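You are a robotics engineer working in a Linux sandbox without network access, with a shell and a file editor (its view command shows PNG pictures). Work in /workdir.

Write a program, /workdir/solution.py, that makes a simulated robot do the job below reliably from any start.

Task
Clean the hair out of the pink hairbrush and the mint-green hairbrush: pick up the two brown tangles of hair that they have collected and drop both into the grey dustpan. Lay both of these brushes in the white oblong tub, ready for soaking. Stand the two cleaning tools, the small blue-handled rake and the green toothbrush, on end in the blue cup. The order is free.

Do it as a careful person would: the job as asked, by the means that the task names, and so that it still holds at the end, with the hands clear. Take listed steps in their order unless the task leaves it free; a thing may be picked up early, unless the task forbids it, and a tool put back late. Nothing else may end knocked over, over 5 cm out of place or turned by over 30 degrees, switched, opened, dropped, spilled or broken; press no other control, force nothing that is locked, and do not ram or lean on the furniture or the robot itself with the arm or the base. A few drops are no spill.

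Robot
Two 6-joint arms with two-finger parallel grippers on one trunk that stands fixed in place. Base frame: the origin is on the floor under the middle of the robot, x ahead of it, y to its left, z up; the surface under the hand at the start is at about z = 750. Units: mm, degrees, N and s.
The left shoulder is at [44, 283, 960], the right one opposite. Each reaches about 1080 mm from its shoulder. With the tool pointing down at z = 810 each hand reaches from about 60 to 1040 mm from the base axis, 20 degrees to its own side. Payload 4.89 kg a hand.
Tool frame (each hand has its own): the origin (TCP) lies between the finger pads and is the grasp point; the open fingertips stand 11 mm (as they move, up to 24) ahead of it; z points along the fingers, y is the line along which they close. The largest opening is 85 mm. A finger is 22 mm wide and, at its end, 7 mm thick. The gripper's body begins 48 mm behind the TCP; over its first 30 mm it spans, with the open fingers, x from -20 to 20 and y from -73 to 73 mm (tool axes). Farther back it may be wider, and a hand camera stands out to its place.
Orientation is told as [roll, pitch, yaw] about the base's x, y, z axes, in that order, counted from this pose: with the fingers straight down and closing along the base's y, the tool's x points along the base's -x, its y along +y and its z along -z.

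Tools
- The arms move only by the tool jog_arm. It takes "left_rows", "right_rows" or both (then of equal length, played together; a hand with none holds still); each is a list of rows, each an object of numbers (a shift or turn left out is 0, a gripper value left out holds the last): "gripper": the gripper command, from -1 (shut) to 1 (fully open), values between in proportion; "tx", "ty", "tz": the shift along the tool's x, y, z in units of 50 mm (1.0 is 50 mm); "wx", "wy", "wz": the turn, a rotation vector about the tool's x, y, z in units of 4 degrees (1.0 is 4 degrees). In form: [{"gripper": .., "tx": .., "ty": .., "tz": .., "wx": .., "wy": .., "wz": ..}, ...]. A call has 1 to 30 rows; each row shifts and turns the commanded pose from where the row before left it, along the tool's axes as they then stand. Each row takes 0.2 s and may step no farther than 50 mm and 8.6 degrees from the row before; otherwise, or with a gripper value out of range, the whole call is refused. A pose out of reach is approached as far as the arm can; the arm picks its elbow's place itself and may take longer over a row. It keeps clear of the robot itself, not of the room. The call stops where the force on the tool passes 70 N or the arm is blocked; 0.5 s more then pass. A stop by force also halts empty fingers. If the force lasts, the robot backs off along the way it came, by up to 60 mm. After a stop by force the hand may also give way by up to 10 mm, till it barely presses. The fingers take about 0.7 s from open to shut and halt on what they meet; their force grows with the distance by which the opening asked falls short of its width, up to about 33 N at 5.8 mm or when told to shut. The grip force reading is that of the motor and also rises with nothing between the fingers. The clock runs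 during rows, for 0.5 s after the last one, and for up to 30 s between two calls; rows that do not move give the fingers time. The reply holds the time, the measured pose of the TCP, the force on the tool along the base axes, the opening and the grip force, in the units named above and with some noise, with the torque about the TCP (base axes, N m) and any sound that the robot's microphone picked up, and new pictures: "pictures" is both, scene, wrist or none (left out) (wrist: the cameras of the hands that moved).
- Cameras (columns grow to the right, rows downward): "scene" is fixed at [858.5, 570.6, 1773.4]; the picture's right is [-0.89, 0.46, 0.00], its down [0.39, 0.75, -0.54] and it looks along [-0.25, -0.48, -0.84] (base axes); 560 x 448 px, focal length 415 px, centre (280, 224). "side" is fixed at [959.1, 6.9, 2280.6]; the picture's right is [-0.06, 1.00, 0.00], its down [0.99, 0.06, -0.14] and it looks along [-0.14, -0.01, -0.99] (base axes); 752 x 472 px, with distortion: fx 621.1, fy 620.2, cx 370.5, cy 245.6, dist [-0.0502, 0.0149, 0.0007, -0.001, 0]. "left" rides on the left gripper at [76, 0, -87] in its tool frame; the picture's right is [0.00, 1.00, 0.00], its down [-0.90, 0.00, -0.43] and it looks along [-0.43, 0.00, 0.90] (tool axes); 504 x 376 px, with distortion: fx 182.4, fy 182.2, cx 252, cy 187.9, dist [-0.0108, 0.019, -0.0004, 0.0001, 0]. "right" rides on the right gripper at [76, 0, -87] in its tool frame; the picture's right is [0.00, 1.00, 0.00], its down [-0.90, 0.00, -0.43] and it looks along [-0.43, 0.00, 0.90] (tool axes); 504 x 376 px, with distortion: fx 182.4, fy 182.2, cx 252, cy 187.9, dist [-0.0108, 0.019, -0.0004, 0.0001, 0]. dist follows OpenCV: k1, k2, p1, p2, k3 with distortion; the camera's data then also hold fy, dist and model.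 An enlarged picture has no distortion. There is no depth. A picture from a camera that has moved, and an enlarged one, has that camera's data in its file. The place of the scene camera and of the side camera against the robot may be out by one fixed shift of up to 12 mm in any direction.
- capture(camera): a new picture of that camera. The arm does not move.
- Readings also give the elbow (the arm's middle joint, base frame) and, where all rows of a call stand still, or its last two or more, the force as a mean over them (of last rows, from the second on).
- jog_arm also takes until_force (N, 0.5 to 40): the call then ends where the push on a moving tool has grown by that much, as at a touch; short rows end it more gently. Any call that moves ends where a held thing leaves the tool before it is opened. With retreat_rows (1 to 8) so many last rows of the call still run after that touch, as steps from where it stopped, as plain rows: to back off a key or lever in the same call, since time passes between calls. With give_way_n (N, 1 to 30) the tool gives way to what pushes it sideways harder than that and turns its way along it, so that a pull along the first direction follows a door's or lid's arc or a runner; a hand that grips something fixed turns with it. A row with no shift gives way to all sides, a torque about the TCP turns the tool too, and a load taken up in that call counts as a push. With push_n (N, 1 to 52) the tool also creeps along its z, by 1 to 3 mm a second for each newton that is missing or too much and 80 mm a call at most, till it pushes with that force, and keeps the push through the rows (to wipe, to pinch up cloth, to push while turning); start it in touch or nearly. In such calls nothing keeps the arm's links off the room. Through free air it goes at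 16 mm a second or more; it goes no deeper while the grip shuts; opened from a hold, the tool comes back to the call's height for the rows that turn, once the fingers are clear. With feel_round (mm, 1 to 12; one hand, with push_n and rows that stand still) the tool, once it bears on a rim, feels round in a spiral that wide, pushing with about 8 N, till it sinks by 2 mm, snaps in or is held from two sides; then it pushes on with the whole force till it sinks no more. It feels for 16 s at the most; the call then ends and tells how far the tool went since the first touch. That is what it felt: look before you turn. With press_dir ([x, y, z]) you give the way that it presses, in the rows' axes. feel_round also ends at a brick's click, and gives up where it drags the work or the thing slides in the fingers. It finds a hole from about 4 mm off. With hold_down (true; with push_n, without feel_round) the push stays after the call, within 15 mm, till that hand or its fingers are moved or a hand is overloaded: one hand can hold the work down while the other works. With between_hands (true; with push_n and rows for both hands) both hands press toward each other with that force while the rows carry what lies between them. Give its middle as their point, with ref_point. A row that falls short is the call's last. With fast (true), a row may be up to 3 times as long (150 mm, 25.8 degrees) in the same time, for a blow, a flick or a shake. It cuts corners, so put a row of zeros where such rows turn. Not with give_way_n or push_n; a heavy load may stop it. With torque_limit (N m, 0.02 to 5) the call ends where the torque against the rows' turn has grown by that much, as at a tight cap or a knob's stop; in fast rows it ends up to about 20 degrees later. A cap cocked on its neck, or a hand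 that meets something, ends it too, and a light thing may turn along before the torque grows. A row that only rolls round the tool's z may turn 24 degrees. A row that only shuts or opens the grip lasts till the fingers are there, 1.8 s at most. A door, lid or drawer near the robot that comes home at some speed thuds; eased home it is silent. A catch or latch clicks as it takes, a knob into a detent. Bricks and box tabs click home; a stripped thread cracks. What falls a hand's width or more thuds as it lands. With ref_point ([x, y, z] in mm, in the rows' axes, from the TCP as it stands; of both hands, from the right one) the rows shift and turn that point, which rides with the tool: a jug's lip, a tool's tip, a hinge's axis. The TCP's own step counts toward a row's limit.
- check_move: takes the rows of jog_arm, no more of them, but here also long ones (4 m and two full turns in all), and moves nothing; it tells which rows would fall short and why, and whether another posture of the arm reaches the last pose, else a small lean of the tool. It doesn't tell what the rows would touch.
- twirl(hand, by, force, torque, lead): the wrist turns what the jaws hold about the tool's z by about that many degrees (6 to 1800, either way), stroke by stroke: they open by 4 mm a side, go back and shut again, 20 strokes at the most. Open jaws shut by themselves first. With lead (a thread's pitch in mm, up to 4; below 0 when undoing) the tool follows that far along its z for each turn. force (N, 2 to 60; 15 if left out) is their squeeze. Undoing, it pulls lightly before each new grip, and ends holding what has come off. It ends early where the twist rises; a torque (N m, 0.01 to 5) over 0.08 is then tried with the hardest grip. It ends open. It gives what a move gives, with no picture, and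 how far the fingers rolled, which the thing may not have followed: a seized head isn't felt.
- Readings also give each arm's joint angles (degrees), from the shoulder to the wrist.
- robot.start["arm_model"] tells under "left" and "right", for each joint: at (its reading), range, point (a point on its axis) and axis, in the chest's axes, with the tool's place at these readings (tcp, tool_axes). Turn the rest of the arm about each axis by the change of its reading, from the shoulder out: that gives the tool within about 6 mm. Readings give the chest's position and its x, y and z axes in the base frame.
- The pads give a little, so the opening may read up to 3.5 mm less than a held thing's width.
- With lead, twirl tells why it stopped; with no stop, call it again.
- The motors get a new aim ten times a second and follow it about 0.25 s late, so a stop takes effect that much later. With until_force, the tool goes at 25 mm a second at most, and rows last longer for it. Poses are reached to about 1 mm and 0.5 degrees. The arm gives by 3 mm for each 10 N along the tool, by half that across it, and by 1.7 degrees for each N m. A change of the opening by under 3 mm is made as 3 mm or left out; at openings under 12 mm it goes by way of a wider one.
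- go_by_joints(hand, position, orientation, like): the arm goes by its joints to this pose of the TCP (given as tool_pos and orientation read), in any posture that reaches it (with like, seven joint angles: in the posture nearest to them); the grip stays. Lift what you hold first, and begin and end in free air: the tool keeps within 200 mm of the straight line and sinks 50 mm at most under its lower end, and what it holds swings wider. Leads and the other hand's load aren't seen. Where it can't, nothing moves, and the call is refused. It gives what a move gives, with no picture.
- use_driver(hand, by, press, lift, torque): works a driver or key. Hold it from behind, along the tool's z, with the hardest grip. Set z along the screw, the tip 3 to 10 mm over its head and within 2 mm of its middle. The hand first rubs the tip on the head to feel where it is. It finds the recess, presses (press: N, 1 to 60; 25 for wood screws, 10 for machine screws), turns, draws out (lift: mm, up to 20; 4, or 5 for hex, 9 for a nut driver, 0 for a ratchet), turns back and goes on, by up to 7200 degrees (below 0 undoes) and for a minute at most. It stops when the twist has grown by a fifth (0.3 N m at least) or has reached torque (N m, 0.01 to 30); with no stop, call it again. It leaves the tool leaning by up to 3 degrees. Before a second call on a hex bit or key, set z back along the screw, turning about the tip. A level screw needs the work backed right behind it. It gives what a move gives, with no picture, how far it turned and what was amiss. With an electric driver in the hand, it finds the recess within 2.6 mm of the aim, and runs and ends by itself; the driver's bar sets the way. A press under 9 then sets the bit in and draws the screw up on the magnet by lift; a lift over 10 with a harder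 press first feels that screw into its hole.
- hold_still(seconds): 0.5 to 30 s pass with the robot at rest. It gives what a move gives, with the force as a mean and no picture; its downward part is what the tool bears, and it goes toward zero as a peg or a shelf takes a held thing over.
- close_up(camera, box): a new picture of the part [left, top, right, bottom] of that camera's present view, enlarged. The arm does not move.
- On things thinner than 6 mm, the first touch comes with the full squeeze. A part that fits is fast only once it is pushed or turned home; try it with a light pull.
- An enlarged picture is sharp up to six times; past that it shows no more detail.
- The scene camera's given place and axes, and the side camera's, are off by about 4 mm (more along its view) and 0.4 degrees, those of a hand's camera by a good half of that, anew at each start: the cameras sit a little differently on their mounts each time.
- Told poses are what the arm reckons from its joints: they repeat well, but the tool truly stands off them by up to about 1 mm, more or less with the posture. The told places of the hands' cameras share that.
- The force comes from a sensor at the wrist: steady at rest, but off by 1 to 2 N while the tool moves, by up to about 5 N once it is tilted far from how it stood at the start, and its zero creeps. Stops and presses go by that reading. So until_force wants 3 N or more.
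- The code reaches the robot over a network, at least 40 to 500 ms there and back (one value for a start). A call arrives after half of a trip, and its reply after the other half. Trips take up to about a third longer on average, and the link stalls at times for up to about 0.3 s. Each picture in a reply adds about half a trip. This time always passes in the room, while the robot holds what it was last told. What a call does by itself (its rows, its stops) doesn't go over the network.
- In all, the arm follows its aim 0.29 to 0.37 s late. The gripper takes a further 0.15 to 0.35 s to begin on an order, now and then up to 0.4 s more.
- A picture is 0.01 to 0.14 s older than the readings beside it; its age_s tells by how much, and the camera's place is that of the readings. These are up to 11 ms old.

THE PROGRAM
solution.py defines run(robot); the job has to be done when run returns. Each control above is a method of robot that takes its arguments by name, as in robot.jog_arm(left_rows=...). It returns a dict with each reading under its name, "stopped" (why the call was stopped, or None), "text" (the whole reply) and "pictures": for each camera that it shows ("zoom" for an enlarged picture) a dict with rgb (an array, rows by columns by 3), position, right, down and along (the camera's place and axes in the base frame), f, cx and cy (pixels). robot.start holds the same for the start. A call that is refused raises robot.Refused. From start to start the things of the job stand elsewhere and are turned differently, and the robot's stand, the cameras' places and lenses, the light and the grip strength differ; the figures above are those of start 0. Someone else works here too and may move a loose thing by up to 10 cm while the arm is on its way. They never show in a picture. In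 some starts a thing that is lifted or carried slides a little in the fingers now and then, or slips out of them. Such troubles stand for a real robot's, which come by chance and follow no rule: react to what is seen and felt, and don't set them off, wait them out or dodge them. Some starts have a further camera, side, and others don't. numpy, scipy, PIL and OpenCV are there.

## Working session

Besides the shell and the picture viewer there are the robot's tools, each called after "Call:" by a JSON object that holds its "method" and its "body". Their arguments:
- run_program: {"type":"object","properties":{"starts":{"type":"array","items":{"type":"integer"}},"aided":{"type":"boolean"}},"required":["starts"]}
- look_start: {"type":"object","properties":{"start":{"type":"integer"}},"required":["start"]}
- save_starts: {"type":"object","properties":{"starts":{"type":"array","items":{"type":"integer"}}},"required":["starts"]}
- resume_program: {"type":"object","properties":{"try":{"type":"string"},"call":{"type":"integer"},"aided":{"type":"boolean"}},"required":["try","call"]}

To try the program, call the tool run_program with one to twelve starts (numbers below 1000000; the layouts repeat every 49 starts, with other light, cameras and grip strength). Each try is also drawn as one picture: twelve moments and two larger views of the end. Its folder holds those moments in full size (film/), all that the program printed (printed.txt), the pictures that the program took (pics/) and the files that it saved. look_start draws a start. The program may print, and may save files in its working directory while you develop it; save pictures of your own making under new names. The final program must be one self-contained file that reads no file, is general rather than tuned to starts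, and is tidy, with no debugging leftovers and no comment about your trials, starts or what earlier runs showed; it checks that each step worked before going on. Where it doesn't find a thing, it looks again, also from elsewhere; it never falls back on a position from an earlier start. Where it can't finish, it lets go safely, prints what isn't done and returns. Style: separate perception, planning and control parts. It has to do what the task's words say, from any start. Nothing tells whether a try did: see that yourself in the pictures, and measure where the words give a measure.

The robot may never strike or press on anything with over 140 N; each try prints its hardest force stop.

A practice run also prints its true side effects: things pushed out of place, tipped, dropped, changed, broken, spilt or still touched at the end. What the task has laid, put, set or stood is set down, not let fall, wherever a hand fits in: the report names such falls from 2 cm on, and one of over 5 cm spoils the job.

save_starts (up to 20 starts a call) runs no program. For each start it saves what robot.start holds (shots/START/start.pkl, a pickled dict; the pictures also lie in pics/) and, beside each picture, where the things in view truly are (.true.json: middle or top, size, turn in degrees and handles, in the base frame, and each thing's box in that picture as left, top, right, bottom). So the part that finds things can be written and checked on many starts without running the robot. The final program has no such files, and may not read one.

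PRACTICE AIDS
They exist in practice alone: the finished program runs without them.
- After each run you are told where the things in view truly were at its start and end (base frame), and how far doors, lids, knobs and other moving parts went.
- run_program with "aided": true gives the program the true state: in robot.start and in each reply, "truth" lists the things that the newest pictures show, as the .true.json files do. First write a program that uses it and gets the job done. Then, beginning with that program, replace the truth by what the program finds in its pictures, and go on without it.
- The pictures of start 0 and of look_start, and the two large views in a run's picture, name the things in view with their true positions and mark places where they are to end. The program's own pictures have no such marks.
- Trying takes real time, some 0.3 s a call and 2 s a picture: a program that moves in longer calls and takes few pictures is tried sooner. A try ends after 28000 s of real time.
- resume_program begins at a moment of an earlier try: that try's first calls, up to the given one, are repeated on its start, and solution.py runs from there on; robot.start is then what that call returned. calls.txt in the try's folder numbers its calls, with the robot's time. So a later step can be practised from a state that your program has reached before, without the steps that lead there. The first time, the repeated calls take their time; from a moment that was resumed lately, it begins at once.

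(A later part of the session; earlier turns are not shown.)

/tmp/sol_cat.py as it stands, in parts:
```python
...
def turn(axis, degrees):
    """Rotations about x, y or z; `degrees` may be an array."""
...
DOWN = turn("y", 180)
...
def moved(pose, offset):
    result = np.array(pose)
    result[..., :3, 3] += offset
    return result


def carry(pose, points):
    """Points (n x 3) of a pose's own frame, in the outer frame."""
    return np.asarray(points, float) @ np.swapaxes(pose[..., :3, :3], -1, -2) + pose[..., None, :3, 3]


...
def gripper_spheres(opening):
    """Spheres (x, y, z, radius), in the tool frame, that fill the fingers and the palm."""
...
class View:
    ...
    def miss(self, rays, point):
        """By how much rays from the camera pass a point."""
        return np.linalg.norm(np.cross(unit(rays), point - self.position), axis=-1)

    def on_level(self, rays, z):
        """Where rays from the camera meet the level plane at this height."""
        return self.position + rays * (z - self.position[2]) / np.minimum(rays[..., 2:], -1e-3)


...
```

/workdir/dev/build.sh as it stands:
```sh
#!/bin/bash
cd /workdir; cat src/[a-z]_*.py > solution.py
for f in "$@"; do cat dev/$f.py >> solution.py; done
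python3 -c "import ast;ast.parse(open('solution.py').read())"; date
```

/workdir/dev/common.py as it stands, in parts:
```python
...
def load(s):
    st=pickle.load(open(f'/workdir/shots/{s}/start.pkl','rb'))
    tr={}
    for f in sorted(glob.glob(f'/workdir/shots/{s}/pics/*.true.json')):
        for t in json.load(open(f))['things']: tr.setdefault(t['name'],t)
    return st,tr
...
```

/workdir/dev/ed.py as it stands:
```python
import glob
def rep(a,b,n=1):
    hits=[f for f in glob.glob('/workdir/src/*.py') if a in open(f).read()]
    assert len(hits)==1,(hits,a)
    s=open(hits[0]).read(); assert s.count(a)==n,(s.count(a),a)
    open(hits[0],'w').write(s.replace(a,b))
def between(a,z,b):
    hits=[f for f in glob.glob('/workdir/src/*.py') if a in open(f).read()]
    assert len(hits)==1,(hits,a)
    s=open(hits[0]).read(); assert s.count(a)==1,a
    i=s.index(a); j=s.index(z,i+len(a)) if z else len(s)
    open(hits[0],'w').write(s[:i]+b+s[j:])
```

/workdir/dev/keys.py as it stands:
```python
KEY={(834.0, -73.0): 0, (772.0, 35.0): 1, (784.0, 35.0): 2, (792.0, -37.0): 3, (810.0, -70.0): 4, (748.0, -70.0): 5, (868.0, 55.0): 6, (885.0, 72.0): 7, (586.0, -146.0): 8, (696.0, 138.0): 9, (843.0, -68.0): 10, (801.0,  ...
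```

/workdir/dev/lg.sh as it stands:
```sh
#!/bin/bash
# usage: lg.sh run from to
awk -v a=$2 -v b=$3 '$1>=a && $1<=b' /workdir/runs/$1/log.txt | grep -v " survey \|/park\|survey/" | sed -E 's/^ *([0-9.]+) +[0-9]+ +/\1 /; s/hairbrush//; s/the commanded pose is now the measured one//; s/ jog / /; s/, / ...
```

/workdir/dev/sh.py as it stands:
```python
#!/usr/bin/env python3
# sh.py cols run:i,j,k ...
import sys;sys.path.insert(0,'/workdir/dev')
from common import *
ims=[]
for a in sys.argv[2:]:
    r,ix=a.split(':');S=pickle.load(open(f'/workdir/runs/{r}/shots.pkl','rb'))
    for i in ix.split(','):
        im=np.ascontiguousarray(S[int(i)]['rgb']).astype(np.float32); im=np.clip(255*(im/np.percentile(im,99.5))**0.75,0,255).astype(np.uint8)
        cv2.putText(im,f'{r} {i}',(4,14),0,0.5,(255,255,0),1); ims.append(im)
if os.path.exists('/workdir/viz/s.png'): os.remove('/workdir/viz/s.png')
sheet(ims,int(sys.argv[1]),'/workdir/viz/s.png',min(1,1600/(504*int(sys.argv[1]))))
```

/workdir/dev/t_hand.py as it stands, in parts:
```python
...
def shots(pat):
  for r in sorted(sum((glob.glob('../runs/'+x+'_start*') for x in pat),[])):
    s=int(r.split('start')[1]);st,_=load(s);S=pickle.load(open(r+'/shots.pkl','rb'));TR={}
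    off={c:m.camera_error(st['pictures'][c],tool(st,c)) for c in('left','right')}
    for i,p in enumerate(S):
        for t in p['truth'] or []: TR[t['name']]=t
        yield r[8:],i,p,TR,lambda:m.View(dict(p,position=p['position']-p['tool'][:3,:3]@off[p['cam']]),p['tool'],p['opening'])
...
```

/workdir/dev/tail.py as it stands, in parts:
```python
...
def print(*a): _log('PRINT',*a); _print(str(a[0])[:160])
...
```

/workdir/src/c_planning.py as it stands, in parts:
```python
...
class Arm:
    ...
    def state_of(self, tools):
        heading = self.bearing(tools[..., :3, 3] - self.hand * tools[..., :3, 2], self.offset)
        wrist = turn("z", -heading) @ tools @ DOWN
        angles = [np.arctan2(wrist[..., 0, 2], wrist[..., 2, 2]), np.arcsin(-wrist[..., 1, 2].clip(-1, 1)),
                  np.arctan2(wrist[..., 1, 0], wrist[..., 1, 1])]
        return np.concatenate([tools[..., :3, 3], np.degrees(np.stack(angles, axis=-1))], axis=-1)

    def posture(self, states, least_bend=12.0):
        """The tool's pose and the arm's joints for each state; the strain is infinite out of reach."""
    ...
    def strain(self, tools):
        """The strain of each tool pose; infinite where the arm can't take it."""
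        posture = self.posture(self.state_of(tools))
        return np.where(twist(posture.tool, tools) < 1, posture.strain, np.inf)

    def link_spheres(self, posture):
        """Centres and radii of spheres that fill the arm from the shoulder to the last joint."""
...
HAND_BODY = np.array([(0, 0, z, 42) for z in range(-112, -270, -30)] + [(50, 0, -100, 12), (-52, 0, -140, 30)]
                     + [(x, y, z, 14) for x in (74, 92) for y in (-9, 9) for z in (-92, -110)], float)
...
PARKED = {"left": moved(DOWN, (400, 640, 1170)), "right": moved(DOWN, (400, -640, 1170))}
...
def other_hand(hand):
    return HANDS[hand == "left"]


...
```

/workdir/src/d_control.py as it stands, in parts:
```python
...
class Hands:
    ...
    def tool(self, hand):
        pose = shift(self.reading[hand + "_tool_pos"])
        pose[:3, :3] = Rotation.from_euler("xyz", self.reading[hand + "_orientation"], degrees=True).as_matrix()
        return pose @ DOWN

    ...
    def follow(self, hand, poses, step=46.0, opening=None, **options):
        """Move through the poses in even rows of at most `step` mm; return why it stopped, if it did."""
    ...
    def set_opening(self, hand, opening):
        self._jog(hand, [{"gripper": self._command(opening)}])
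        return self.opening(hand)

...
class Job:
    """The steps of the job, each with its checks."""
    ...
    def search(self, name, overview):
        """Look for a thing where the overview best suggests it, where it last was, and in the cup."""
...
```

```bash
cd /workdir/dev; ./lg.sh 013_start8 350 500 170 | grep -v "close_up\|locate [tdrcp]\|drop_in"; python3 sh.py 3 013_start8:17,18,19,30,31,32; sed -n 1,60p e7.py
```

```text
353.5 #166 l 17 pinch [965.7 180.0 895.6] [-12 0 76] w 85.1 F [0.4 -0.6 0.9] 
358.4 #167 capture left pinch shot 71
358.4 locate mint  [981. 148. 750.] 84 score 0.87 err -1.8 0.1 -0.0
358.4 tangles [([989 175 794] 'mint ')] true [[546 -141 759] [990 180 794]]
358.4 #168 l 3 pinch/hover [975.4 175.3 839.6] [-12 0 74] w 54.1 F [0.2 -0.8 0.0] 
361.4 #169 capture left pinch shot 72
361.4 #170 l 9 pinch/feel [983.3 171.8 800.6] [-12 0 74] w 54.1 F [0.5 -0.8 0.1] 
365.0 #171 l 1 pinch [983.3 172.0 801.0] [-12 0 74] w 0.0 F [0.7 -0.6 0.5] 
367.0 #172 l 7 pinch/withdraw [968.4 176.4 893.9] [-12 0 74] w 0.0 F [0.1 -0.1 -0.2] 
369.5 #173 capture left pinch shot 73
369.5 TRUTH long hair tangle ([1007.0 172.0 793.0] None None)
369.5 TRUTH mint  ([994.0 144.0 764.0] 79.0 0)
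369.5 PRINT hair tangle: it stayed behind
383.6 locate mint  [989. 144. 750.] 82 score 0.75 err -1.3 4.4 3.0
383.6 tangles [([545 -138 760] 'dustpan') ([1002 172 794] 'mint ')] true [[546 -141 759] [1006 173 794]]
408.4 tangles [([1003 172 794] 'mint ')] true [[546 -141 759] [1006 173 794]]
408.4 #192 l 10 pinch [982.4 175.5 893.0] [-12 -5 62] w 84.8 F [1.2 -1.1 -0.2] 
412.9 #193 capture left pinch shot 84
412.9 locate mint  [995. 142. 750.] 79 score 0.87 err -1.4 -0.9 -0.1
412.9 tangles [([1005 169 794] 'mint ')] true [[546 -141 759] [1006 173 794]]
412.9 #194 l 4 pinch/hover [991.4 170.2 839.0] [-12 -10 59] w 54.1 F [0.5 -0.3 0.5] 
416.1 #195 capture left pinch shot 85
416.1 #196 l 9 pinch/feel [997.9 165.1 799.7] [-12 -10 59] w 54.1 F [0.1 -0.6 0.2] 
419.7 #197 l 1 pinch [997.9 165.2 800.0] [-12 -10 59] w 0.0 F [0.5 -0.6 0.3] 
421.7 #198 l 7 pinch/withdraw [981.2 169.3 892.9] [-12 -10 59] w 0.0 F [1.0 -0.7 -0.2] 
424.4 #199 capture left pinch shot 86
424.4 TRUTH long hair tangle ([1026.0 165.0 793.0] None None)
424.4 TRUTH mint  ([1010.0 135.0 764.0] 75.0 0)
424.4 PRINT hair tangle: it stayed behind
438.5 locate mint  [1006.  136.  750.] 78 score 0.74 err -0.5 4.2 2.8
438.5 tangles [([546 -139 760] 'dustpan') ([1021 163 794] 'mint ')] true [[546 -141 759] [1024 164 794]]
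464.4 tangles [([1020 164 794] 'mint ')] true [[546 -141 759] [1024 164 794]]
464.4 #218 l 20 draw_nearer [963.4 93.1 889.7] [-11 28 140] w 84.8 F [1.3 -0.3 0.3] 
471.0 #219 capture left draw_nearer shot 97
471.0 locate mint  [1010.  133.  750.] 76 score 0.91 err -1.7 -0.1 1.1
471.0 #220 l 5 draw_nearer/hover [994.7 83.6 810.1] [-11 28 140] w 0.0 F [1.8 -0.3 0.5] 
474.3 #221 capture left draw_nearer shot 98
474.3 #222 l 6 draw_nearer/feel [995.7 85.4 789.7] [-11 28 140] w 0.0 F [1.1 -1.0 1.0] stopped in row 6 (left hand): the force on the tool changed by as much as was asked
477.9 #223 l 13 draw_nearer [899.2 111.9 789.7] [-11 28 140] w 0.0 F [2.2 0.1 5.1] 
481.6 #224 l 8 draw_nearer/withdraw [869.9 117.5 886.3] [-11 28 140] w 0.0 F [1.6 -0.7 0.2] 
484.2 #225 l 1 draw_nearer [869.9 117.5 886.4] [-11 28 141] w 85.1 F [1.7 -0.6 0.4] 
486.3 #226 capture left draw_nearer shot 99
486.3 TRUTH long hair tangle ([938.0 183.0 794.0] None None)
486.3 TRUTH mint  ([922.0 158.0 764.0] 69.0 0)
486.3 locate mint  [923. 157. 750.] 68 score 0.87 err -0.9 -1.9 -0.7
486.3 tangles [([937 179 794] 'mint ')] true [[546 -141 759] [938 183 794]]
486.3 #227 l 12 pinch [925.7 182.3 895.9] [-6 0 58] w 85.1 F [0.7 -0.8 0.5] 
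491.1 #228 capture left pinch shot 100
491.1 locate mint  [924. 156. 750.] 67 score 0.82 err -1.5 -3.0 -2.2
491.1 tangles [([938 179 794] 'mint ')] true [[546 -141 759] [938 183 794]]
491.1 #229 l 3 pinch/hover [930.7 180.2 841.1] [-6 0 57] w 54.1 F [0.8 -0.5 0.0] 
494.0 #230 capture left pinch shot 101
494.0 #231 l 9 pinch/feel [934.6 178.3 801.9] [-6 0 57] w 54.1 F [1.3 -0.7 0.6] 
497.5 #232 l 1 pinch [934.5 178.3 802.2] [-6 0 57] w 0.3 F [1.2 -0.5 1.2] 
499.6 #233 l 7 pinch/withdraw [927.5 181.7 895.7] [-6 0 57] w 0.3 F [1.0 -0.7 0.2] 
from ed import *
rep('''            raise Setback("it stayed behind")''','''            self.load = None
            raise Setback("it stayed behind")''')
rep('''            self.move(way.hand, [way.above, way.look], step=15)
''','''            below = self.hands.tool(way.hand)[2, 3] < way.above[2, 3]
            self.move(way.hand, [way.above, way.look] if below else [way.look], step=15)
''')
```

View /workdir/viz/s.png

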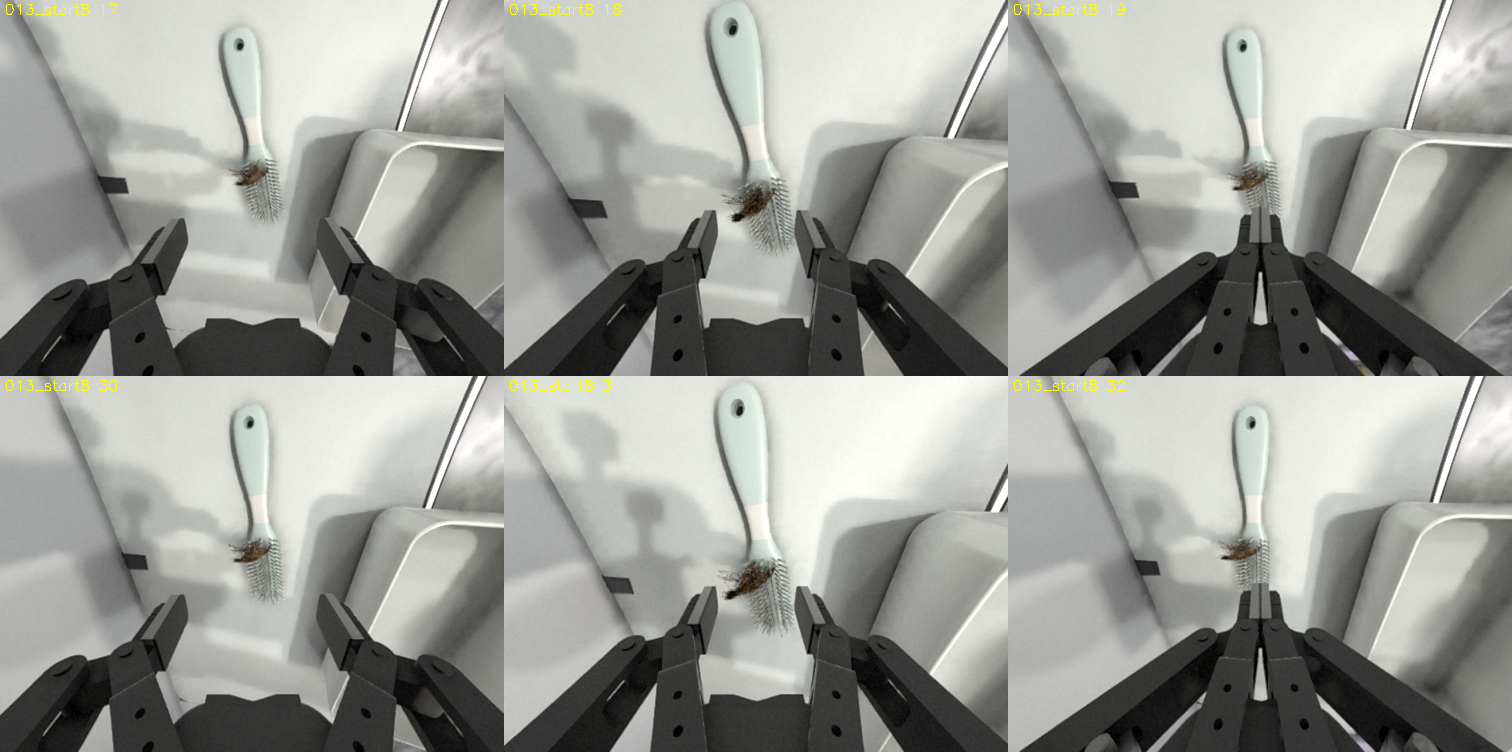

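```bash
cd /workdir/dev; ls ../runs | tr '\n' ' '; cat mkexp.py; cat exp1.py | head -70; for r in ../runs/00[1-5]* ../runs/00[89]* ../runs/01[01]*; do echo == $r; head -c 700 $r/printed.txt; done 2>/dev/null | head -150
```

```text
003_start0 004_start0 005_start0 005_start1 005_start10 005_start11 005_start2 005_start3 005_start4 005_start5 005_start6 005_start7 005_start8 005_start9 006_start0 007_start1 007_start2 007_start4 007_start8 008_start11 008_start16 008_start17 008_start18 008_start19 008_start2 008_start20 008_start21 008_start30 008_start33 008_start4 008_start5 009_start11 009_start16 009_start17 009_start18 009_start19 009_start2 009_start20 009_start21 009_start30 009_start33 009_start4 009_start5 010_start15 011_start15 012_start0 012_start1 012_start2 012_start3 012_start4 012_start5 012_start6 012_start7 013_start0 013_start1 013_start10 013_start2 013_start20 013_start4 013_start7 013_start8 import sys;sys.path.insert(0,'/workdir/dev')
from common import *
starts=[2,4,5,11,16,17,18,19,20,21,30,33]
key={tuple(load(s)[1]['mint hairbrush']['centre'][:2]):i for i,s in enumerate(starts)}
open('/workdir/dev/keys.py','w').write('KEY=%r\n'%key)

def run(robot):
    import pickle
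    T={t['name']:t for t in robot.start['truth']}
    j=Job(robot);H=j.hands;S=[]
    j.park('right')
    for N,side in (('old toothbrush',1),('brush-cleaning rake',1),(MINT,1)):
        B=flat(*T[N]['centre'][:2],T[N]['yaw'])
        side=np.sign(B[0,1])
        tool=B@turn('z',90*side)@shift(20,0,130)@turn('y',-50)@DOWN
        tool=B@turn('z',90*side)@shift(-40,0,105)@turn('y',-78)@DOWN
        try: j.travel('left',moved(tool,120*UP),85); j.move('left',[tool],step=20)
        except Setback as e: print(N,e); continue
        v=H.look('left');c=np.clip(v.project(spot(B,0,0,8)),(168,126),(336,250))
        p=dict(robot.close_up(camera='left',box=[int(c[0]-168),int(c[1]-125),int(c[0]+168),int(c[1]+125)])['pictures']['zoom']);p['B']=B;S.append(p)
        j.move('left',[moved(tool,120*UP)])
    pickle.dump(S,open('shots.pkl','wb'))
== ../runs/003_start0
<class 'list'> [{'name': 'round hair tangle', 'centre': [908.0, -377.0, 781.0], 'corners': [[924.0, -381.0, 779.0], [912.0, -361.0, 778.0], [892.0, -365.0, 783.0], [898.0, -395.0, 778.0]], 'top_z': 787.0}, {'name': 'dustpan', 'centre': [547.0, -15.0, 782.0], 'size': [343.0, 245.0, 64.0], 'yaw': -3.0, 'tilt': 0, 'foot_top_z': [750.0, 814.0], 'handles': [[429.0, -9.0, 799.0]]}, {'name': 'long hair tangle', 'centre': [874.0, -37.0, 794.0], 'corners': [[883.0, -29.0, 774.0], [875.0, -25.0, 786.0], [863.0, -47.0, 810.0], [873.0, -49.0, 790.0]], 'top_z': 818.0}, {'name': 'pink hairbrush', 'centre': [820.0, -348.0, 764.0], 'size': [224.0, 48.0, 29.0], 'yaw': -19.0, 'tilt': 0, 'foot_top_z': [750.0, == ../runs/004_start0
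move right [ 908. -377.  872.] err [0.  0.8 0.1] [-0.1 -0.3  0.1] None [-0.1, 0.4, 0.1] [-6.1, 56.8, 0.0, 44.7, 101.3, 90.0, 12.7] 2.9
grip 0.3 55.2 0.1 [-0.8, -0.2, 0.3] None 4.3
move right [ 908. -377.  822.] err [-0.1  0.3  0.5] [0.3 0.1 0.2] None [0.0, -0.2, -0.3] [-6.2, 58.7, 0.0, 48.6, 107.5, 89.7, 12.6] 5.7
move right [ 908. -377.  802.] err [ 0.1 -0.2  0.2] [-0.2  0.1 -0.3] None [-0.1, 0.1, 0.0] [-6.1, 59.9, 0.0, 49.2, 109.2, 90.2, 13.2] 7.4
grip -1 1.2 32.4 [-0.1, 0.2, 2.5] None 9.3
    {'name': 'round hair tangle', 'centre': [909.0, -377.0, 788.0], 'corners': [[927.0, -383.0, 789.0], [894.0, -368.0, 789.0], [892.0, -371.0, 792.0], [925.0, -385.0, 792.0]], 'top_z': 799.0}
    {'name== ../runs/005_start0
1.7379355430603027
3.7265710830688477
6.275951862335205
7.9284987449646
== ../runs/005_start1
1.5753014087677002
4.017714977264404
6.786583423614502
8.42863154411316
== ../runs/005_start10
1.7098405361175537
3.7712182998657227
6.142262935638428
7.773814678192139
== ../runs/005_start11
2.7148618698120117
4.540634632110596
6.646592140197754
8.283689737319946
== ../runs/005_start2
2.4537534713745117
4.443173408508301
6.5956199169158936
8.142449617385864
== ../runs/005_start3
1.7164382934570312
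4.3405351638793945
7.506673336029053
10.164859771728516
== ../runs/005_start4
2.854231595993042
4.625125885009766
6.707023620605469
8.211483001708984
== ../runs/005_start5
2.038794755935669
3.736492872238159
6.498852968215942
7.919282913208008
== ../runs/005_start6
1.755582332611084
4.274624824523926
6.804283618927002
9.440043210983276
== ../runs/005_start7
1.6596040725708008
3.5640032291412354
6.705695152282715
8.55567193031311
== ../runs/005_start8
1.7953941822052002
4.509798526763916
7.008026599884033
9.68180775642395
== ../runs/005_start9
1.607003927230835
3.7901740074157715
6.131704568862915
7.8474791049957275
== ../runs/008_start11
(0, 791, 20) tilt 0 0.8 ((764.0, 1), [32.0, -5.0, 44.0]) ((772.0, 4), [32.0, -5.0, 62.0]) ((800.0, 20), [33.0, -5.0, 103.0])
== ../runs/008_start16
(-30, 785, 5) tilt 0 0.8 ((765.0, 6), [34.0, -5.0, 45.0]) ((775.0, 6), [33.0, -6.0, 63.0]) ((764.0, 0), [34.0, -6.0, 104.0])
== ../runs/008_start17
(30, 785, 5) tilt 0 1.2 ((765.0, 4), [29.0, -9.0, 40.0]) ((771.0, 4), [28.0, -9.0, 58.0]) ((799.0, 20), [28.0, -9.0, 98.0])
== ../runs/008_start18
(60, 785, 5) tilt 0 0.8 ((764.0, 0), [31.0, -6.0, 44.0]) ((774.0, 6), [31.0, -5.0, 63.0]) ((801.0, 21), [31.0, -6.0, 104.0])
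== ../runs/008_start19
(-60, 785, 5) tilt 0 0.9 ((764.0, 0), [31.0, -6.0, 44.0]) ((777.0, 7), [31.0, -8.0, 65.0]) ((764.0, 0), [32.0, -7.0, 106.0])
== ../runs/008_start2
(0, 785, 5) tilt 0 1.2 ((765.0, 7), [38.0, -6.0, 45.0]) ((764.0, 0), [37.0, -7.0, 65.0]) ((764.0, 0), [38.0, -6.0, 105.0])
== ../runs/008_start20
(90, 785, 5) tilt 0 0.6 ((764.0, 0), [31.0, -5.0, 45.0]) ((774.0, 6), [30.0, -4.0, 63.0]) ((800.0, 20), [29.0, -4.0, 104.0])
== ../runs/008_start21
(0, 780, 5) tilt 0 0.8 ((765.0, 8), [38.0, -5.0, 45.0]) ((764.0, 0), [38.0, -6.0, 64.0]) ((764.0, 0), [38.0, -7.0, 105.0])
== ../runs/008_start30
(0, 797, 5) tilt 0 0.4 ((764.0, 0), [32.0, -4.0, 44.0]) ((771.0, 4), [31.0, -7.0, 61.0]) ((797.0, 18), [32.0, -6.0, 101.0])
== ../runs/008_start33
(60, 793, 5) tilt 0 0.7 ((764.0, 0), [30.0, -7.0, 43.0]) ((773.0, 5), [29.0, -7.0, 62.0]) ((800.0, 20), [29.0, -7.0, 101.0])
== ../runs/008_start4
(0, 785, 20) tilt 0 1.3 ((765.0, 5), [38.0, -5.0, 44.0]) ((764.0, 0), [38.0, -7.0, 63.0]) ((764.0, 0), [39.0, -6.0, 103.0])
== ../runs/008_start5
(0, 791, 5) tilt 0 1.0 ((764.0, 0), [32.0, -4.0, 44.0]) ((772.0, 5), [34.0, -5.0, 63.0]) ((798.0, 19), [34.0, -5.0, 103.0])
== ../runs/009_start11
(-8, 779.5, 0, -4, 0, 0) 0.8 ((764.0, 0), [37, -10, 82]) [0.2, -0.1, -0.7, -0.6]
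(0, 776, 0, 0, 0, -20) no way
== ../runs/009_start16
(-8, 779.5, 0, 0, 12, 0) 0.8 ((764.0, 0), [36, -16, 82]) [0.6, 0.5, 1.1, 1.1]
(0, 776, 4, 3, 0, -10) 3.5 ((764.0, 0), [96, 4, 76]) [0.8, 0.6, 0.5, 0.5]
== ../runs/009_start17
(-8, 779.5, 0, 0, -12, 0) 1.2 ((764.0, 0), [39, 4, 84]) [0.4, 0.4, 0.0, 0.2]
(90, 776, 0, 0, 20, 0) no way
== ../runs/009_start18
(-8, 779.5, 0, 0, 0, 20) 0.8 ((764.0, 0), [35, -4, 85]) [-0.6, -0.4, -0.7, -0.9]
(45, 778.5, 0, 0, 0, 0) 1.1 ((764.0, 0), [95, 3, 76]) [-0.3, 0.1, -0.6, -0.6]
== ../runs/009_start19
(-8, 779.5, 0, 0, 0, 10) 0.9 ((764.0, 0), [35, -4, 83]) [1.1, 0.5, -0.1, -0.2]
(0, 776, -5, 0, 0, 0) 0.9 ((764.0, 0), [94, 1, 76]) [0.3, 0.0, -0.4, -0.4]
== ../runs/009_start2
(-8, 779.5, 4, 0, 0, 0) 1.2 ((791.0, 18), [36, -6, 86]) [-0.4, -0.4, -1.0, -1.0]
(0, 776, 0, 0, 0, 0) 1.2 ((764.0, 0), [95, 3, 76]) [-0.2, 0.0, 0.0, 0.2]
== ../runs/009_start20
(-25, 779.5, 0, 0, 0, 0) 0.6 ((764.0, 0), [32, -6, 84]) [-0.5, -0.5, -0.6, -0.6]
(0, 776, 0, 0, 12, 0) no way
== ../runs/009_start21
(12, 779.5, 0, 0, 0, 0) 1.2 ((764.0, 0), [34, -5, 83]) [-0.3, -0.2, -0.4, -0.3]
(90, 778.5, 0, 0, 0, 0) 0.8 ((764.0, 0), [92, 5, 83]) [0.3, 0.3, -0.2, -0.3]
== ../runs/009_start30
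(-8, 779.5, 0, 0, 0, -20) 0.8 ((790.0, 15), [35, -10, 84]) [-0.9, -0.8, -1.8, -1.9]
(0, 778.5, 4, 0, 0, 0) 1.2 ((764.0, 0), [96, 2, 77]) [0.4, 0.2, -0.1, -0.2]
== ../runs/009_start33
(-8, 776, 0, 0, 0, 0) 1.3 ((764.0, 0), [30, -6, 82]) [-0.4, -0.3, -0.5, -0.4]
(70, 776, 0, 0, 25, 0) no way
== ../runs/009_start4
(-8, 779.5, -4, 0, 0, 0) 0.6 ((764.0, 0), [37, -8, 83]) [0.6, 0.4, 0.1, 0.0]
(0, 773, 0, 0, 0, 0) 2.9 ((764.0, 0), [95, 1, 72]) [0.2, 0.2, -0.2, -0.4]
== ../runs/009_start5
(-8, 779.5, 0, 5, 0, 0) 1.0 ((764.0, 0), [33, -1, 85]) [0.2, 0.0, -0.1, -0.3]
(90, 776, 0, 0, 0, 0) no way
== ../runs/010_start15
Traceback (most recent call last):
  File "solution.py", line 1381, in run
    p=dict(robot.close_up(camera='left',box=[int(c[0]-126),int(c[1]-94),int(c[0]+126),int(c[1]+94)])['pictures']['zoom']);p['B']=B;S.append(p)
           ~~~~~~~~~~~~~~^^^^^^^^^^^^^^^^^^^^^^^^^^^^^^^^^^^^^^^^^^^^^^^^^^^^^^^^^^^^^^^^^^^^^^^^^^^
brush-cleaning rake no free path
```

```bash
cd /workdir/dev; grep -h "came up\|stayed behind\|more than hair" ../runs/01[23]*/log.txt | wc -l; for r in ../runs/00[67]* ../runs/01[23]*; do echo -n "${r:8} "; grep "PRINT hair" $r/log.txt | cut -c31-60 | tr '\n' ';'; echo; done; ./lg.sh 013_start0 20 37 150 | grep -v "capture"; cat ed.py
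cat > exp2.py <<'E'

def run(robot):
    j=Job(robot);H=j.hands;P=j.planner;rng=np.random.default_rng(0);out=open('log.txt','w')
    def spheres(hand,T,op):
        a=P.arms[hand];po=a.posture(a.state_of(T));c,r=a.link_spheres(po);g=np.vstack([HAND_BODY,gripper_spheres(op)])
        return np.vstack([c,carry(T,g[:,:3])]),np.r_[r,g[:,3]]
    def dist(L,R):
        (a,ra),(b,rb)=spheres('left',L,0),spheres('right',R,54)
        d=np.linalg.norm(a[:,None]-b[None],axis=2)-ra[:,None]-rb[None];i,k=np.unravel_index(d.argmin(),d.shape)
        return round(d.min()),int(i),int(k),'links',round(d[:27,:27].min()),'mixed',round(min(d[:27,27:].min(),d[27:,:27].min())),'hands',round(d[27:,27:].min())
    H.set_opening('left',0);H.set_opening('right',54)
    for n in range(22):
        while True:
            L=moved(turn('z',rng.uniform(-120,10))@turn('y',-rng.uniform(15,55))@turn('z',rng.choice([0,90,180,270]))@DOWN,(750,60,950))
            R=moved(turn('z',rng.uniform(0,120))@turn('y',-rng.uniform(0,25))@turn('z',rng.uniform(0,360))@DOWN,(750+rng.uniform(-150,150),-240,965))
            if np.isfinite(P.arms['left'].strain(L)+P.arms['right'].strain(R)) and dist(L,R)[0]>90: break
        for hand,T in(('right',moved(R,(0,-120,0))),('left',L),('right',R)):
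            a=P.arms[hand];s=np.linspace(*a.state_of(np.array([H.tool(hand),T])),40);H.follow(hand,a.posture(s).tool)
        L,R=H.tool('left'),H.tool('right');d=(L[:3,3]-R[:3,3])/30;row=dict(zip(('tx','ty','tz'),(d@R[:3,:3]/50).tolist()))
        r=robot.check_move(right_rows=[row]*30)
        print(n,r['text'][:600],file=out)
        if n==0: print({k:v for k,v in r.items() if k!='text'})
        print([(k,dist(L,moved(R,k*d))[0]) for k in range(1,31)],file=out)
        import pickle;pickle.dump((L,R,r['text'],[dist(L,moved(R,k*d)) for k in range(31)]),open('p%d.pkl'%n,'wb'))
E
./build.sh exp2
```

```text
8
006_start0  the arm fell short; the arm fell short; the arm fell short; the arm fell short; the arm fell short; the arm fell short;
007_start1  the tangle stayed behind; no way to pinch the tangle; no way to pinch the tangle; no way to pinch the tangle; no way to pinch the tangle; no way to pinch the tangle;
007_start2  the tangle stayed behind; the tangle stayed behind; the tangle stayed behind; the tangle stayed behind; the tangle stayed behind; the tangle stayed behind;
007_start4  the tangle is no longer where; the tangle is no longer where; the tangle is no longer where; the tangle is no longer where; the tangle is no longer where; the tangle is no longer where;
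007_start8  the tangle stayed behind;
012_start0  there is no hair in the finge; no way to pinch the tangle; no way to pinch the tangle; no way to pinch the tangle;
012_start1  there is no hair in the finge; there is no hair in the finge;
012_start2  the brush came up with the ha; no way to pinch the tangle; no way to pinch the tangle; no way to pinch the tangle;
012_start3 
012_start4 
012_start5 
012_start6 
012_start7  there is no hair in the finge; stopped in row 3 (right hand); no way to pinch the tangle; no way to pinch the tangle;
013_start0  the brush came up with the ha;
013_start1  the brush came up with the ha; the fingers met more than hai; no way to the pink hairbrush; no way to the pink hairbrush; no way to the pink hairbrush; no way to the pink hairbrush; no way to the pink hairbrush;
013_start10  there is no room to pinch it;
013_start2 
013_start20 
013_start4 
013_start7 
013_start8  it stayed behind; it stayed behind; it stayed behind; it stayed behind;
22.1 #10 l 11 pinch [862.0 -23.9 894.1] [0 -10 -43] w 85.2 F [0.0 0.2 0.4] 
25.0 locate mint  [853. -15. 750.] -32 score 0.88 err 0.3 1.1 1.0
25.0 tangles [([872 -38 794] 'mint ')] true [[908 -377 781] [874 -37 794]]
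25.0 #12 l 4 pinch/hover [868.2 -33.9 841.5] [0 -10 -42] w 54.4 F [0.6 0.0 0.7] 
27.0 #14 l 9 pinch/feel [867.0 -33.2 800.1] [0 -10 -42] w 54.4 F [0.4 0.1 0.2] 
29.6 #15 l 1 pinch [867.5 -33.0 802.0] [0 -10 -42] w 1.2 F [0.5 0.0 3.2] 
31.3 #16 l 7 pinch/withdraw [862.6 -29.2 893.4] [0 -10 -42] w 1.2 F [0.1 0.2 -1.1] 
33.3 TRUTH long hair tangle ([879.0 -44.0 886.0] None None)
33.3 TRUTH mint  ([846.0 -13.0 856.0] -44.0 3)
33.3 MOVED mint 
33.3 locate mint  [783.  74. 750.] -53 score 0.74 err -105.9 18.6 -9.0
33.3 #18 l 4 pinch [829.5 -66.4 897.0] [0 -10 -42] w 0.8 F [0.3 0.3 -0.8] 
36.0 TRUTH long hair tangle ([846.0 -82.0 889.0] None None)
36.0 TRUTH mint  ([811.0 -52.0 859.0] -45.0 13)
36.0 MOVED mint 
36.0 PRINT hair tangle: the brush came up with the hair
36.0 #20 l 2 let_go_safely [862.8 -30.0 895.4] [0 -10 -42] w 0.4 F [0.2 0.1 -0.4] 
import glob
def rep(a,b,n=1):
    hits=[f for f in glob.glob('/workdir/src/*.py') if a in open(f).read()]
    assert len(hits)==1,(hits,a)
    s=open(hits[0]).read(); assert s.count(a)==n,(s.count(a),a)
    open(hits[0],'w').write(s.replace(a,b))
def between(a,z,b):
    hits=[f for f in glob.glob('/workdir/src/*.py') if a in open(f).read()]
    assert len(hits)==1,(hits,a)
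    s=open(hits[0]).read(); assert s.count(a)==1,a
    i=s.index(a); j=s.index(z,i+len(a)) if z else len(s)
    open(hits[0],'w').write(s[:i]+b+s[j:])
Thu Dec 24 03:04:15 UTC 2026
```

Call:
{"method": "run_program", "body": {"starts": [0], "aided": true}}

```text
start 0: the program ran to its end; ended at 200 s after 95 calls; force stops 0; side effects: none; picture: runs/014_start0/film.png
truly, at the start (base frame, mm): round hair tangle middle [908.0, -377.0, 781.0]; dustpan middle [547.0, -15.0, 782.0], turned -3.0 degrees; long hair tangle middle [874.0, -37.0, 794.0]; pink hairbrush middle [820.0, -348.0, 764.0], turned -19.0 degrees; soaking tub top [832.0, 279.0, 753.0], turned -45.0 degrees; mint hairbrush middle [852.0, -16.0, 764.0], turned -33.0 degrees; brush-cleaning rake middle [485.0, 385.0, 757.0], turned 32.0 degrees; plastic cup middle [1047.0, -305.0, 800.0], turned 63.0 degrees; old toothbrush middle [516.0, 304.0, 758.0], turned -171.0 degrees
truly, at the end (base frame, mm): round hair tangle middle [908.0, -377.0, 781.0]; dustpan middle [547.0, -15.0, 782.0], turned -3.0 degrees; long hair tangle middle [874.0, -37.0, 794.0]; pink hairbrush middle [820.0, -348.0, 764.0], turned -19.0 degrees; soaking tub top [832.0, 279.0, 753.0], turned -45.0 degrees; mint hairbrush middle [852.0, -16.0, 764.0], turned -33.0 degrees; brush-cleaning rake middle [485.0, 385.0, 757.0], turned 32.0 degrees; plastic cup middle [1047.0, -305.0, 800.0], turned 63.0 degrees; old toothbrush middle [516.0, 304.0, 758.0], turned -171.0 degrees; soaking tub middle [832.0, 279.0, 787.0], turned -45.0 degrees; top right table drawer middle [606.0, -144.0, 619.0], slid to 0.0 (shut 0.0, open 344.0); centre table drawer middle [606.0, 295.0, 618.0], slid to 0.0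 (shut 0.0, open 344.0)
truly, parts that move: top right table drawer slides from 0 (shut) to 344 (open) mm: 0 at the start, 0 to 0 on the way, 0 at the end; centre table drawer slides from 0 (shut) to 344 (open) mm: 0 at the start, 0 to 0 on the way, 0 at the end
{'stopped': None, 'right hand would fall short': 'row 28, 29, 30 (row 28: the arm would meet the other arm; short by 5.0 mm and 0.0 degrees; no clear posture reaches the last pose from here; it does with the tool turned by [7.0, 13.0, 3.0] degrees about the base axes)', 'truth': [{'name': 'round hair tangle', 'centre': [908.0, -377.0, 781.0], 'corners': [[924.0, -381.0, 779.0], [912.0, -361.0, 778.0], [892.0, -365.0, 783.0], [898.0, -395.0, 778.0]], 'top_z': 787.0}, {'name': 'dustpan', 'centre': [547.0, -15.0, 782.0], 'size': [343.0, 245.0, 64.0], 'yaw': -3.0, 'tilt': 0, 'foot_top_z': [750.0, 814.0], 'handles': [[429.0, -9.0, 799.0]]}, {'name': 'long hair tangle', 'centre': [874.0, -37.0, 794.0], 'corners': [[883.0, -29.0, 774.0], [875.0, -25.0, 786.0], [863.0, -47.0, 810.0], [873.0, -49.0, 790.0]], 'top_z': 818.0}, {'name': 'pink hairbrush', 'centre': [820.0, -348.0, 764.0], 'size': [224.0, 48.0, 29.0], 'yaw': -19.0, 'tilt': 0, 'foot_top_z': [750.0, 779.0]}, {'name': 'soaking tub', 'top': [832.0, 279.0, 753.0], 'size': [250.0, 130.0], 'yaw': -45.0}, {'name': 'mint hairbrush', 'centre': [852.0, -16.0, 764.0], 'size': [224.0, 48.0, 29.0], 'yaw': -33.0, 'tilt': 0, 'foot_top_z': [750.0, 779.0]}, {'name': 'brush-cleaning rake', 'centre': [485.0, 385.0, 757.0], 'size': [122.0, 38.0, 14.0], 'yaw': 32.0, 'tilt': 0, 'foot_top_z': [750.0, 764.0]}, {'name': 'plastic cup', 'centre': [1047.0, -305.0, 800.0], 'size': [74.0, 72.0, 100.0], 'yaw': 63.0, 'tilt': 0, 'foot_top_z': [750.0, 850.0]}, {'name': 'old toothbrush', 'centre':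 [516.0, 304.0, 758.0], 'size': [190.0, 15.0, 17.0], 'yaw': -171.0, 'tilt': 0, 'foot_top_z': [750.0, 767.0], 'handles': [[554.0, 310.0, 754.0]]}, {'name': 'soaking tub', 'centre': [832.0, 279.0, 787.0], 'size': [270.0, 150.0, 75.0], 'yaw': -45.0, 'tilt': 0, 'foot_top_z': [750.0, 825.0]}, {'name': 'top right table drawer', 'centre': [606.0, -144.0, 619.0], 'handles': [[408.0, -144.0, 659.0]], 'moves': 'slides', 'axis': [-1.0, 0.0, 0.0], 'now': 0.0, 'shut_open': [0.0, 344.0]}, {'name': 'centre table drawer', 'centre': [606.0, 295.0, 618.0], 'handles': [[408.0, 295.0, 659.0]], 'moves': 'slides', 'axis': [-1.0, 0.0, 0.0], 'now': 0.0, 'shut_open': [0.0, 344.0]}], 'pictures': {}}
```

```bash
cd /workdir/runs/014_start0; python3 - <<'E'
import pickle,re
for n in range(22):
    L,R,t,D=pickle.load(open(f'p{n}.pkl','rb'))
    k=re.search(r'\(row (\d+): ([^;]*); short by ([\d.]+)',t)
    print(n,k and (k.groups(),D[int(k[1])-1],D[int(k[1])][0]), '' if k else D[30])
E
```

```text
0 (('28', 'the arm would meet the other arm', '5.0'), (-28, 111, 76, 'links', 0, 'mixed', 5, 'hands', -28), -38) 
1 None (-19, 34, 34, 'links', 93, 'mixed', 63, 'hands', -19)
2 None (-23, 62, 111, 'links', 122, 'mixed', 74, 'hands', -23)
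3 None (-30, 34, 28, 'links', 54, 'mixed', 29, 'hands', -30)
4 None (-32, 101, 111, 'links', 39, 'mixed', 44, 'hands', -32)
5 None (-29, 110, 111, 'links', 89, 'mixed', 81, 'hands', -29)
6 None (-28, 101, 112, 'links', 88, 'mixed', 53, 'hands', -28)
7 (('25', 'the arm would meet the other arm', '10.0'), (-29, 34, 42, 'links', -13, 'mixed', -8, 'hands', -29), -29) 
8 None (-44, 28, 36, 'links', 33, 'mixed', 35, 'hands', -44)
9 (('30', 'the arm would meet the other arm', '4.0'), (-33, 112, 111, 'links', 0, 'mixed', 5, 'hands', -33), -42) 
10 None (-20, 27, 39, 'links', 144, 'mixed', 55, 'hands', -20)
11 None (-51, 27, 33, 'links', -13, 'mixed', -7, 'hands', -51)
12 None (-30, 67, 112, 'links', 56, 'mixed', 60, 'hands', -30)
13 None (-44, 28, 39, 'links', 31, 'mixed', 37, 'hands', -44)
14 None (-46, 40, 28, 'links', 59, 'mixed', 37, 'hands', -46)
15 None (-30, 40, 34, 'links', 116, 'mixed', 53, 'hands', -30)
16 None (-45, 34, 28, 'links', 31, 'mixed', 21, 'hands', -45)
17 None (-42, 112, 110, 'links', 66, 'mixed', 64, 'hands', -42)
18 None (-16, 62, 111, 'links', 114, 'mixed', 89, 'hands', -16)
19 None (-36, 27, 101, 'links', 50, 'mixed', 48, 'hands', -36)
20 None (-35, 76, 111, 'links', 38, 'mixed', 43, 'hands', -35)
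21 (('24', 'the arm would meet the other arm', '10.0'), (-18, 110, 111, 'links', -13, 'mixed', -7, 'hands', -18), -23) 
```

```bash
cd /workdir/dev; cat > exp2.py <<'E'

def run(robot):
    import re
    j=Job(robot);H=j.hands;P=j.planner
    def spheres(hand,T):
        a=P.arms[hand];po=a.posture(a.state_of(T));c,r=a.link_spheres(po)
        return np.vstack([c,carry(T,HAND_BODY[:,:3])]),np.r_[r,HAND_BODY[:,3]]
    def go(hand,T):
        a=P.arms[hand];s=np.linspace(*a.state_of(np.array([H.tool(hand),T])),40);H.follow(hand,a.posture(s).tool)
    for hand,sg in(('right',1),('left',-1)):
        o=other_hand(hand);go(o,PARKED[o])
        for x,y,z,yaw in((400,272,1011,69),(420,380,1011,69),(400,150,1011,60),(400,0,1011,50),(400,272,880,69),(450,420,880,69),(400,100,880,-30),(400,0,880,0),(400,-150,880,0)):
            go(hand,moved(turn('z',sg*yaw)@DOWN,(x,sg*y,z)));R=H.tool(hand);d=np.array([-8.,0,0])
            r=robot.check_move(**{hand+'_rows':[dict(zip(('tx','ty','tz'),(d@R[:3,:3]/50).tolist()))]*30})
            k=re.search(r'\(row (\d+): ([^;]*);',r['text']);T=moved(R,d*(int(k[1])-1 if k else 30))
            (a,ra),(b,rb)=spheres(hand,T),spheres(o,PARKED[o])
            D=np.linalg.norm(a[:,None]-b[None],axis=2)-ra[:,None]-rb[None];i,n=np.unravel_index(D.argmin(),D.shape)
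            m=np.hypot(a[:,0],a[:,1])-ra
            print(hand,T[:3,3].round(),k and k[2],'other',round(D.min()),i,n,'mast',round(m.min()),a[m.argmin()].round())
E
./build.sh exp2
```

```text
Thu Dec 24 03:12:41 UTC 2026
```

Call:
{"method": "run_program", "body": {"starts": [4], "aided": true}}

```text
start 4: the program ran to its end; ended at 49 s after 38 calls; force stops 0; side effects: none; picture: runs/015_start4/film.png
truly, at the start (base frame, mm): round hair tangle middle [663.0, -370.0, 781.0]; dustpan middle [380.0, -12.0, 782.0], turned -90.0 degrees; long hair tangle middle [774.0, 67.0, 794.0]; pink hairbrush middle [696.0, -284.0, 764.0], turned -112.0 degrees; soaking tub top [691.0, 301.0, 753.0], turned -180.0 degrees; mint hairbrush middle [772.0, 35.0, 764.0], turned 97.0 degrees; brush-cleaning rake middle [293.0, 280.0, 757.0], turned 10.0 degrees; plastic cup middle [497.0, -251.0, 800.0], turned 128.0 degrees; old toothbrush middle [302.0, 209.0, 758.0], turned -174.0 degrees; soaking tub middle [691.0, 301.0, 787.0], turned -180.0 degrees
truly, at the end (base frame, mm): round hair tangle middle [663.0, -370.0, 781.0]; dustpan middle [380.0, -12.0, 782.0], turned -90.0 degrees; long hair tangle middle [774.0, 67.0, 794.0]; pink hairbrush middle [696.0, -284.0, 764.0], turned -112.0 degrees; soaking tub top [691.0, 301.0, 753.0], turned -180.0 degrees; mint hairbrush middle [772.0, 35.0, 764.0], turned 97.0 degrees; brush-cleaning rake middle [293.0, 280.0, 757.0], turned 10.0 degrees; plastic cup middle [497.0, -251.0, 800.0], turned 128.0 degrees; old toothbrush middle [302.0, 209.0, 758.0], turned -174.0 degrees; centre table drawer middle [406.0, 345.0, 618.0], slid to 0.0 (shut 0.0, open 344.0); soaking tub middle [691.0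, 301.0, 787.0], turned -180.0 degrees; top right table drawer middle [406.0, -94.0, 619.0], slid to 0.0 (shut 0.0, open 344.0)
truly, parts that move: centre table drawer slides from 0 (shut) to 344 (open) mm: 0 at the start, 0 to 0 on the way, 0 at the end; top right table drawer slides from 0 (shut) to 344 (open) mm: 0 at the start, 0 to 0 on the way, 0 at the end
right [ 304.  271. 1011.] the arm would meet the other arm other 58 23 5 mast 105 [  61. -151. 1315.]
right [ 283.  376. 1010.] the arm would meet the other arm other 16 23 5 mast 45 [  75.  -70. 1235.]
right [ 192.  151. 1011.] the arm would meet the other arm other 39 26 5 mast 112 [ 148.   62. 1253.]
right [ 160.    0. 1010.] None other 171 26 6 mast 89 [ 124.  -58. 1252.]
right [310. 272. 880.] the arm would meet the other arm other 59 24 3 mast 86 [  81. -120. 1289.]
right [294. 406. 881.] the arm would meet the other arm other 7 23 2 mast 39 [  89.  -37. 1186.]
right [161. 100. 880.] None other 99 26 3 mast 71 [ 119.    8. 1121.]
right [160.  -0. 881.] None other 193 26 4 mast 54 [ 67.   9. 990.]
right [ 160. -150.  880.] None other 340 26 4 mast 142 [  68. -141.  973.]
left [ 308. -271. 1010.] the arm would meet the other arm other 60 23 5 mast 104 [  63.  149. 1314.]
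left [ 276. -378. 1010.] the arm would meet the other arm other 10 23 5 mast 43 [  72.   72. 1238.]
left [ 200. -152. 1014.] the arm would meet the other arm other 43 26 5 mast 120 [ 155.  -64. 1256.]
left [ 1.590e+02 -1.000e+00  1.011e+03] None other 169 26 6 mast 88 [ 124.   56. 1253.]
left [ 312. -271.  879.] the arm would meet the other arm other 60 24 3 mast 87 [  81.  120. 1289.]
left [ 293. -406.  880.] the arm would meet the other arm other 7 23 2 mast 39 [  89.   37. 1186.]
left [ 159. -101.  880.] None other 98 26 3 mast 68 [ 116.   -9. 1121.]
left [160.   0. 880.] None other 194 26 4 mast 55 [ 68.  -8. 973.]
left [160. 150. 881.] None other 340 26 4 mast 142 [ 68. 141. 973.]
```

```bash
cd /workdir/dev; cat > t_hair.py <<'E'
from t_hand import *
import sys
T=[];F=[]
for r,i,p,TR,V in shots(sys.argv[1:]):
    if p['tag'] in('survey',) or (p['tag'].startswith('survey/search_t') and p['f']>250 and i<100):
        if i>140: continue
        v=V();brown=v.maps['brown']
        depth=(v.position[2]-770)/np.maximum(-v.rays[...,2],1e-3);area=brown*depth**2/np.prod(v.focal)/np.linalg.norm(v.rays,axis=2)
        spread=3.0*v.focal[0]/(v.position[2]-750);b=cv2.GaussianBlur(brown,(0,0),spread)
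        n,lab=cv2.connectedComponents((b>0.25).astype(np.uint8))
        rgb=p['rgb'].astype(float)+4;w=np.log(rgb[...,0]/rgb[...,2]);w-=np.median(w[v.maps['seen']>0])
        for l in range(1,n):
            ins=lab==l;a=area[ins].sum()
            if 90<a<2600:
                ray=np.average(v.rays[ins],axis=0,weights=area[ins]);pt=v.on_level(ray,760)
                true=min(v.miss(ray,np.array(TR[k]['centre'])) for k in TR if 'tangle' in k)<20
                k=int(spread*8)*2+1;ring=(cv2.dilate(ins.astype(np.uint8),np.ones((k,k)))>0)&~(cv2.dilate(ins.astype(np.uint8),np.ones((k//3,k//3)))>0)
                (T if true else F).append((a,b[ins].max(),np.median(w[ring]),*pt[:2]))
np.set_printoptions(suppress=True,precision=2,linewidth=150)
T=np.array(T);F=np.array(F);print(len(T),len(F));print(np.percentile(T,[0,2,10,50,90,98,100],axis=0));print(np.percentile(F,[0,2,10,50,90,98,100],axis=0))
G=F[(abs(F[:,4])<660)&(F[:,3]>150)];print(G[np.argsort(G[:,2])][:20])
E
python3 t_hair.py 013
```

```text
185 26
[[ 125.83    0.62   -0.03  355.11 -380.26]
 [ 237.4     0.9    -0.02  358.47 -376.69]
 [ 364.69    0.97   -0.01  411.93 -346.23]
 [ 524.69    1.      0.01  694.08  -75.83]
 [ 870.28    1.      0.03 1092.21  145.02]
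 [ 956.35    1.      0.06 1099.19  184.36]
 [1013.38    1.      0.06 1116.81  206.84]]
[[  90.69    0.63    0.02  508.27 -723.6 ]
 [  93.33    0.64    0.02  508.43 -723.15]
 [ 108.77    0.65    0.03  511.65 -716.14]
 [ 521.6     0.77    0.12  638.77 -651.3 ]
 [1355.52    0.93    0.12  709.22 -621.14]
 [1771.08    0.95    0.13  751.27 -587.16]
 [1850.83    0.96    0.14  764.49 -586.54]]
[[ 126.45    0.76    0.02  738.05 -633.51]
 [  95.96    0.81    0.02  736.03 -633.21]
 [ 136.24    0.69    0.03  764.49 -636.18]
 [  90.69    0.67    0.03  681.   -649.08]
 [ 742.78    0.85    0.09  637.64 -620.85]
 [ 780.98    0.87    0.09  637.44 -621.42]
 [ 136.75    0.69    0.1   682.4  -651.86]
 [ 117.86    0.64    0.1   681.4  -649.93]
 [ 106.04    0.66    0.1   681.8  -650.75]
 [ 112.56    0.73    0.12  508.27 -586.54]
 [ 542.26    0.67    0.12  512.8  -633.93]
 [ 500.95    0.65    0.12  512.25 -631.08]
 [ 498.34    0.7     0.12  511.05 -631.11]
 [ 170.57    0.66    0.12  508.6  -587.77]]
```

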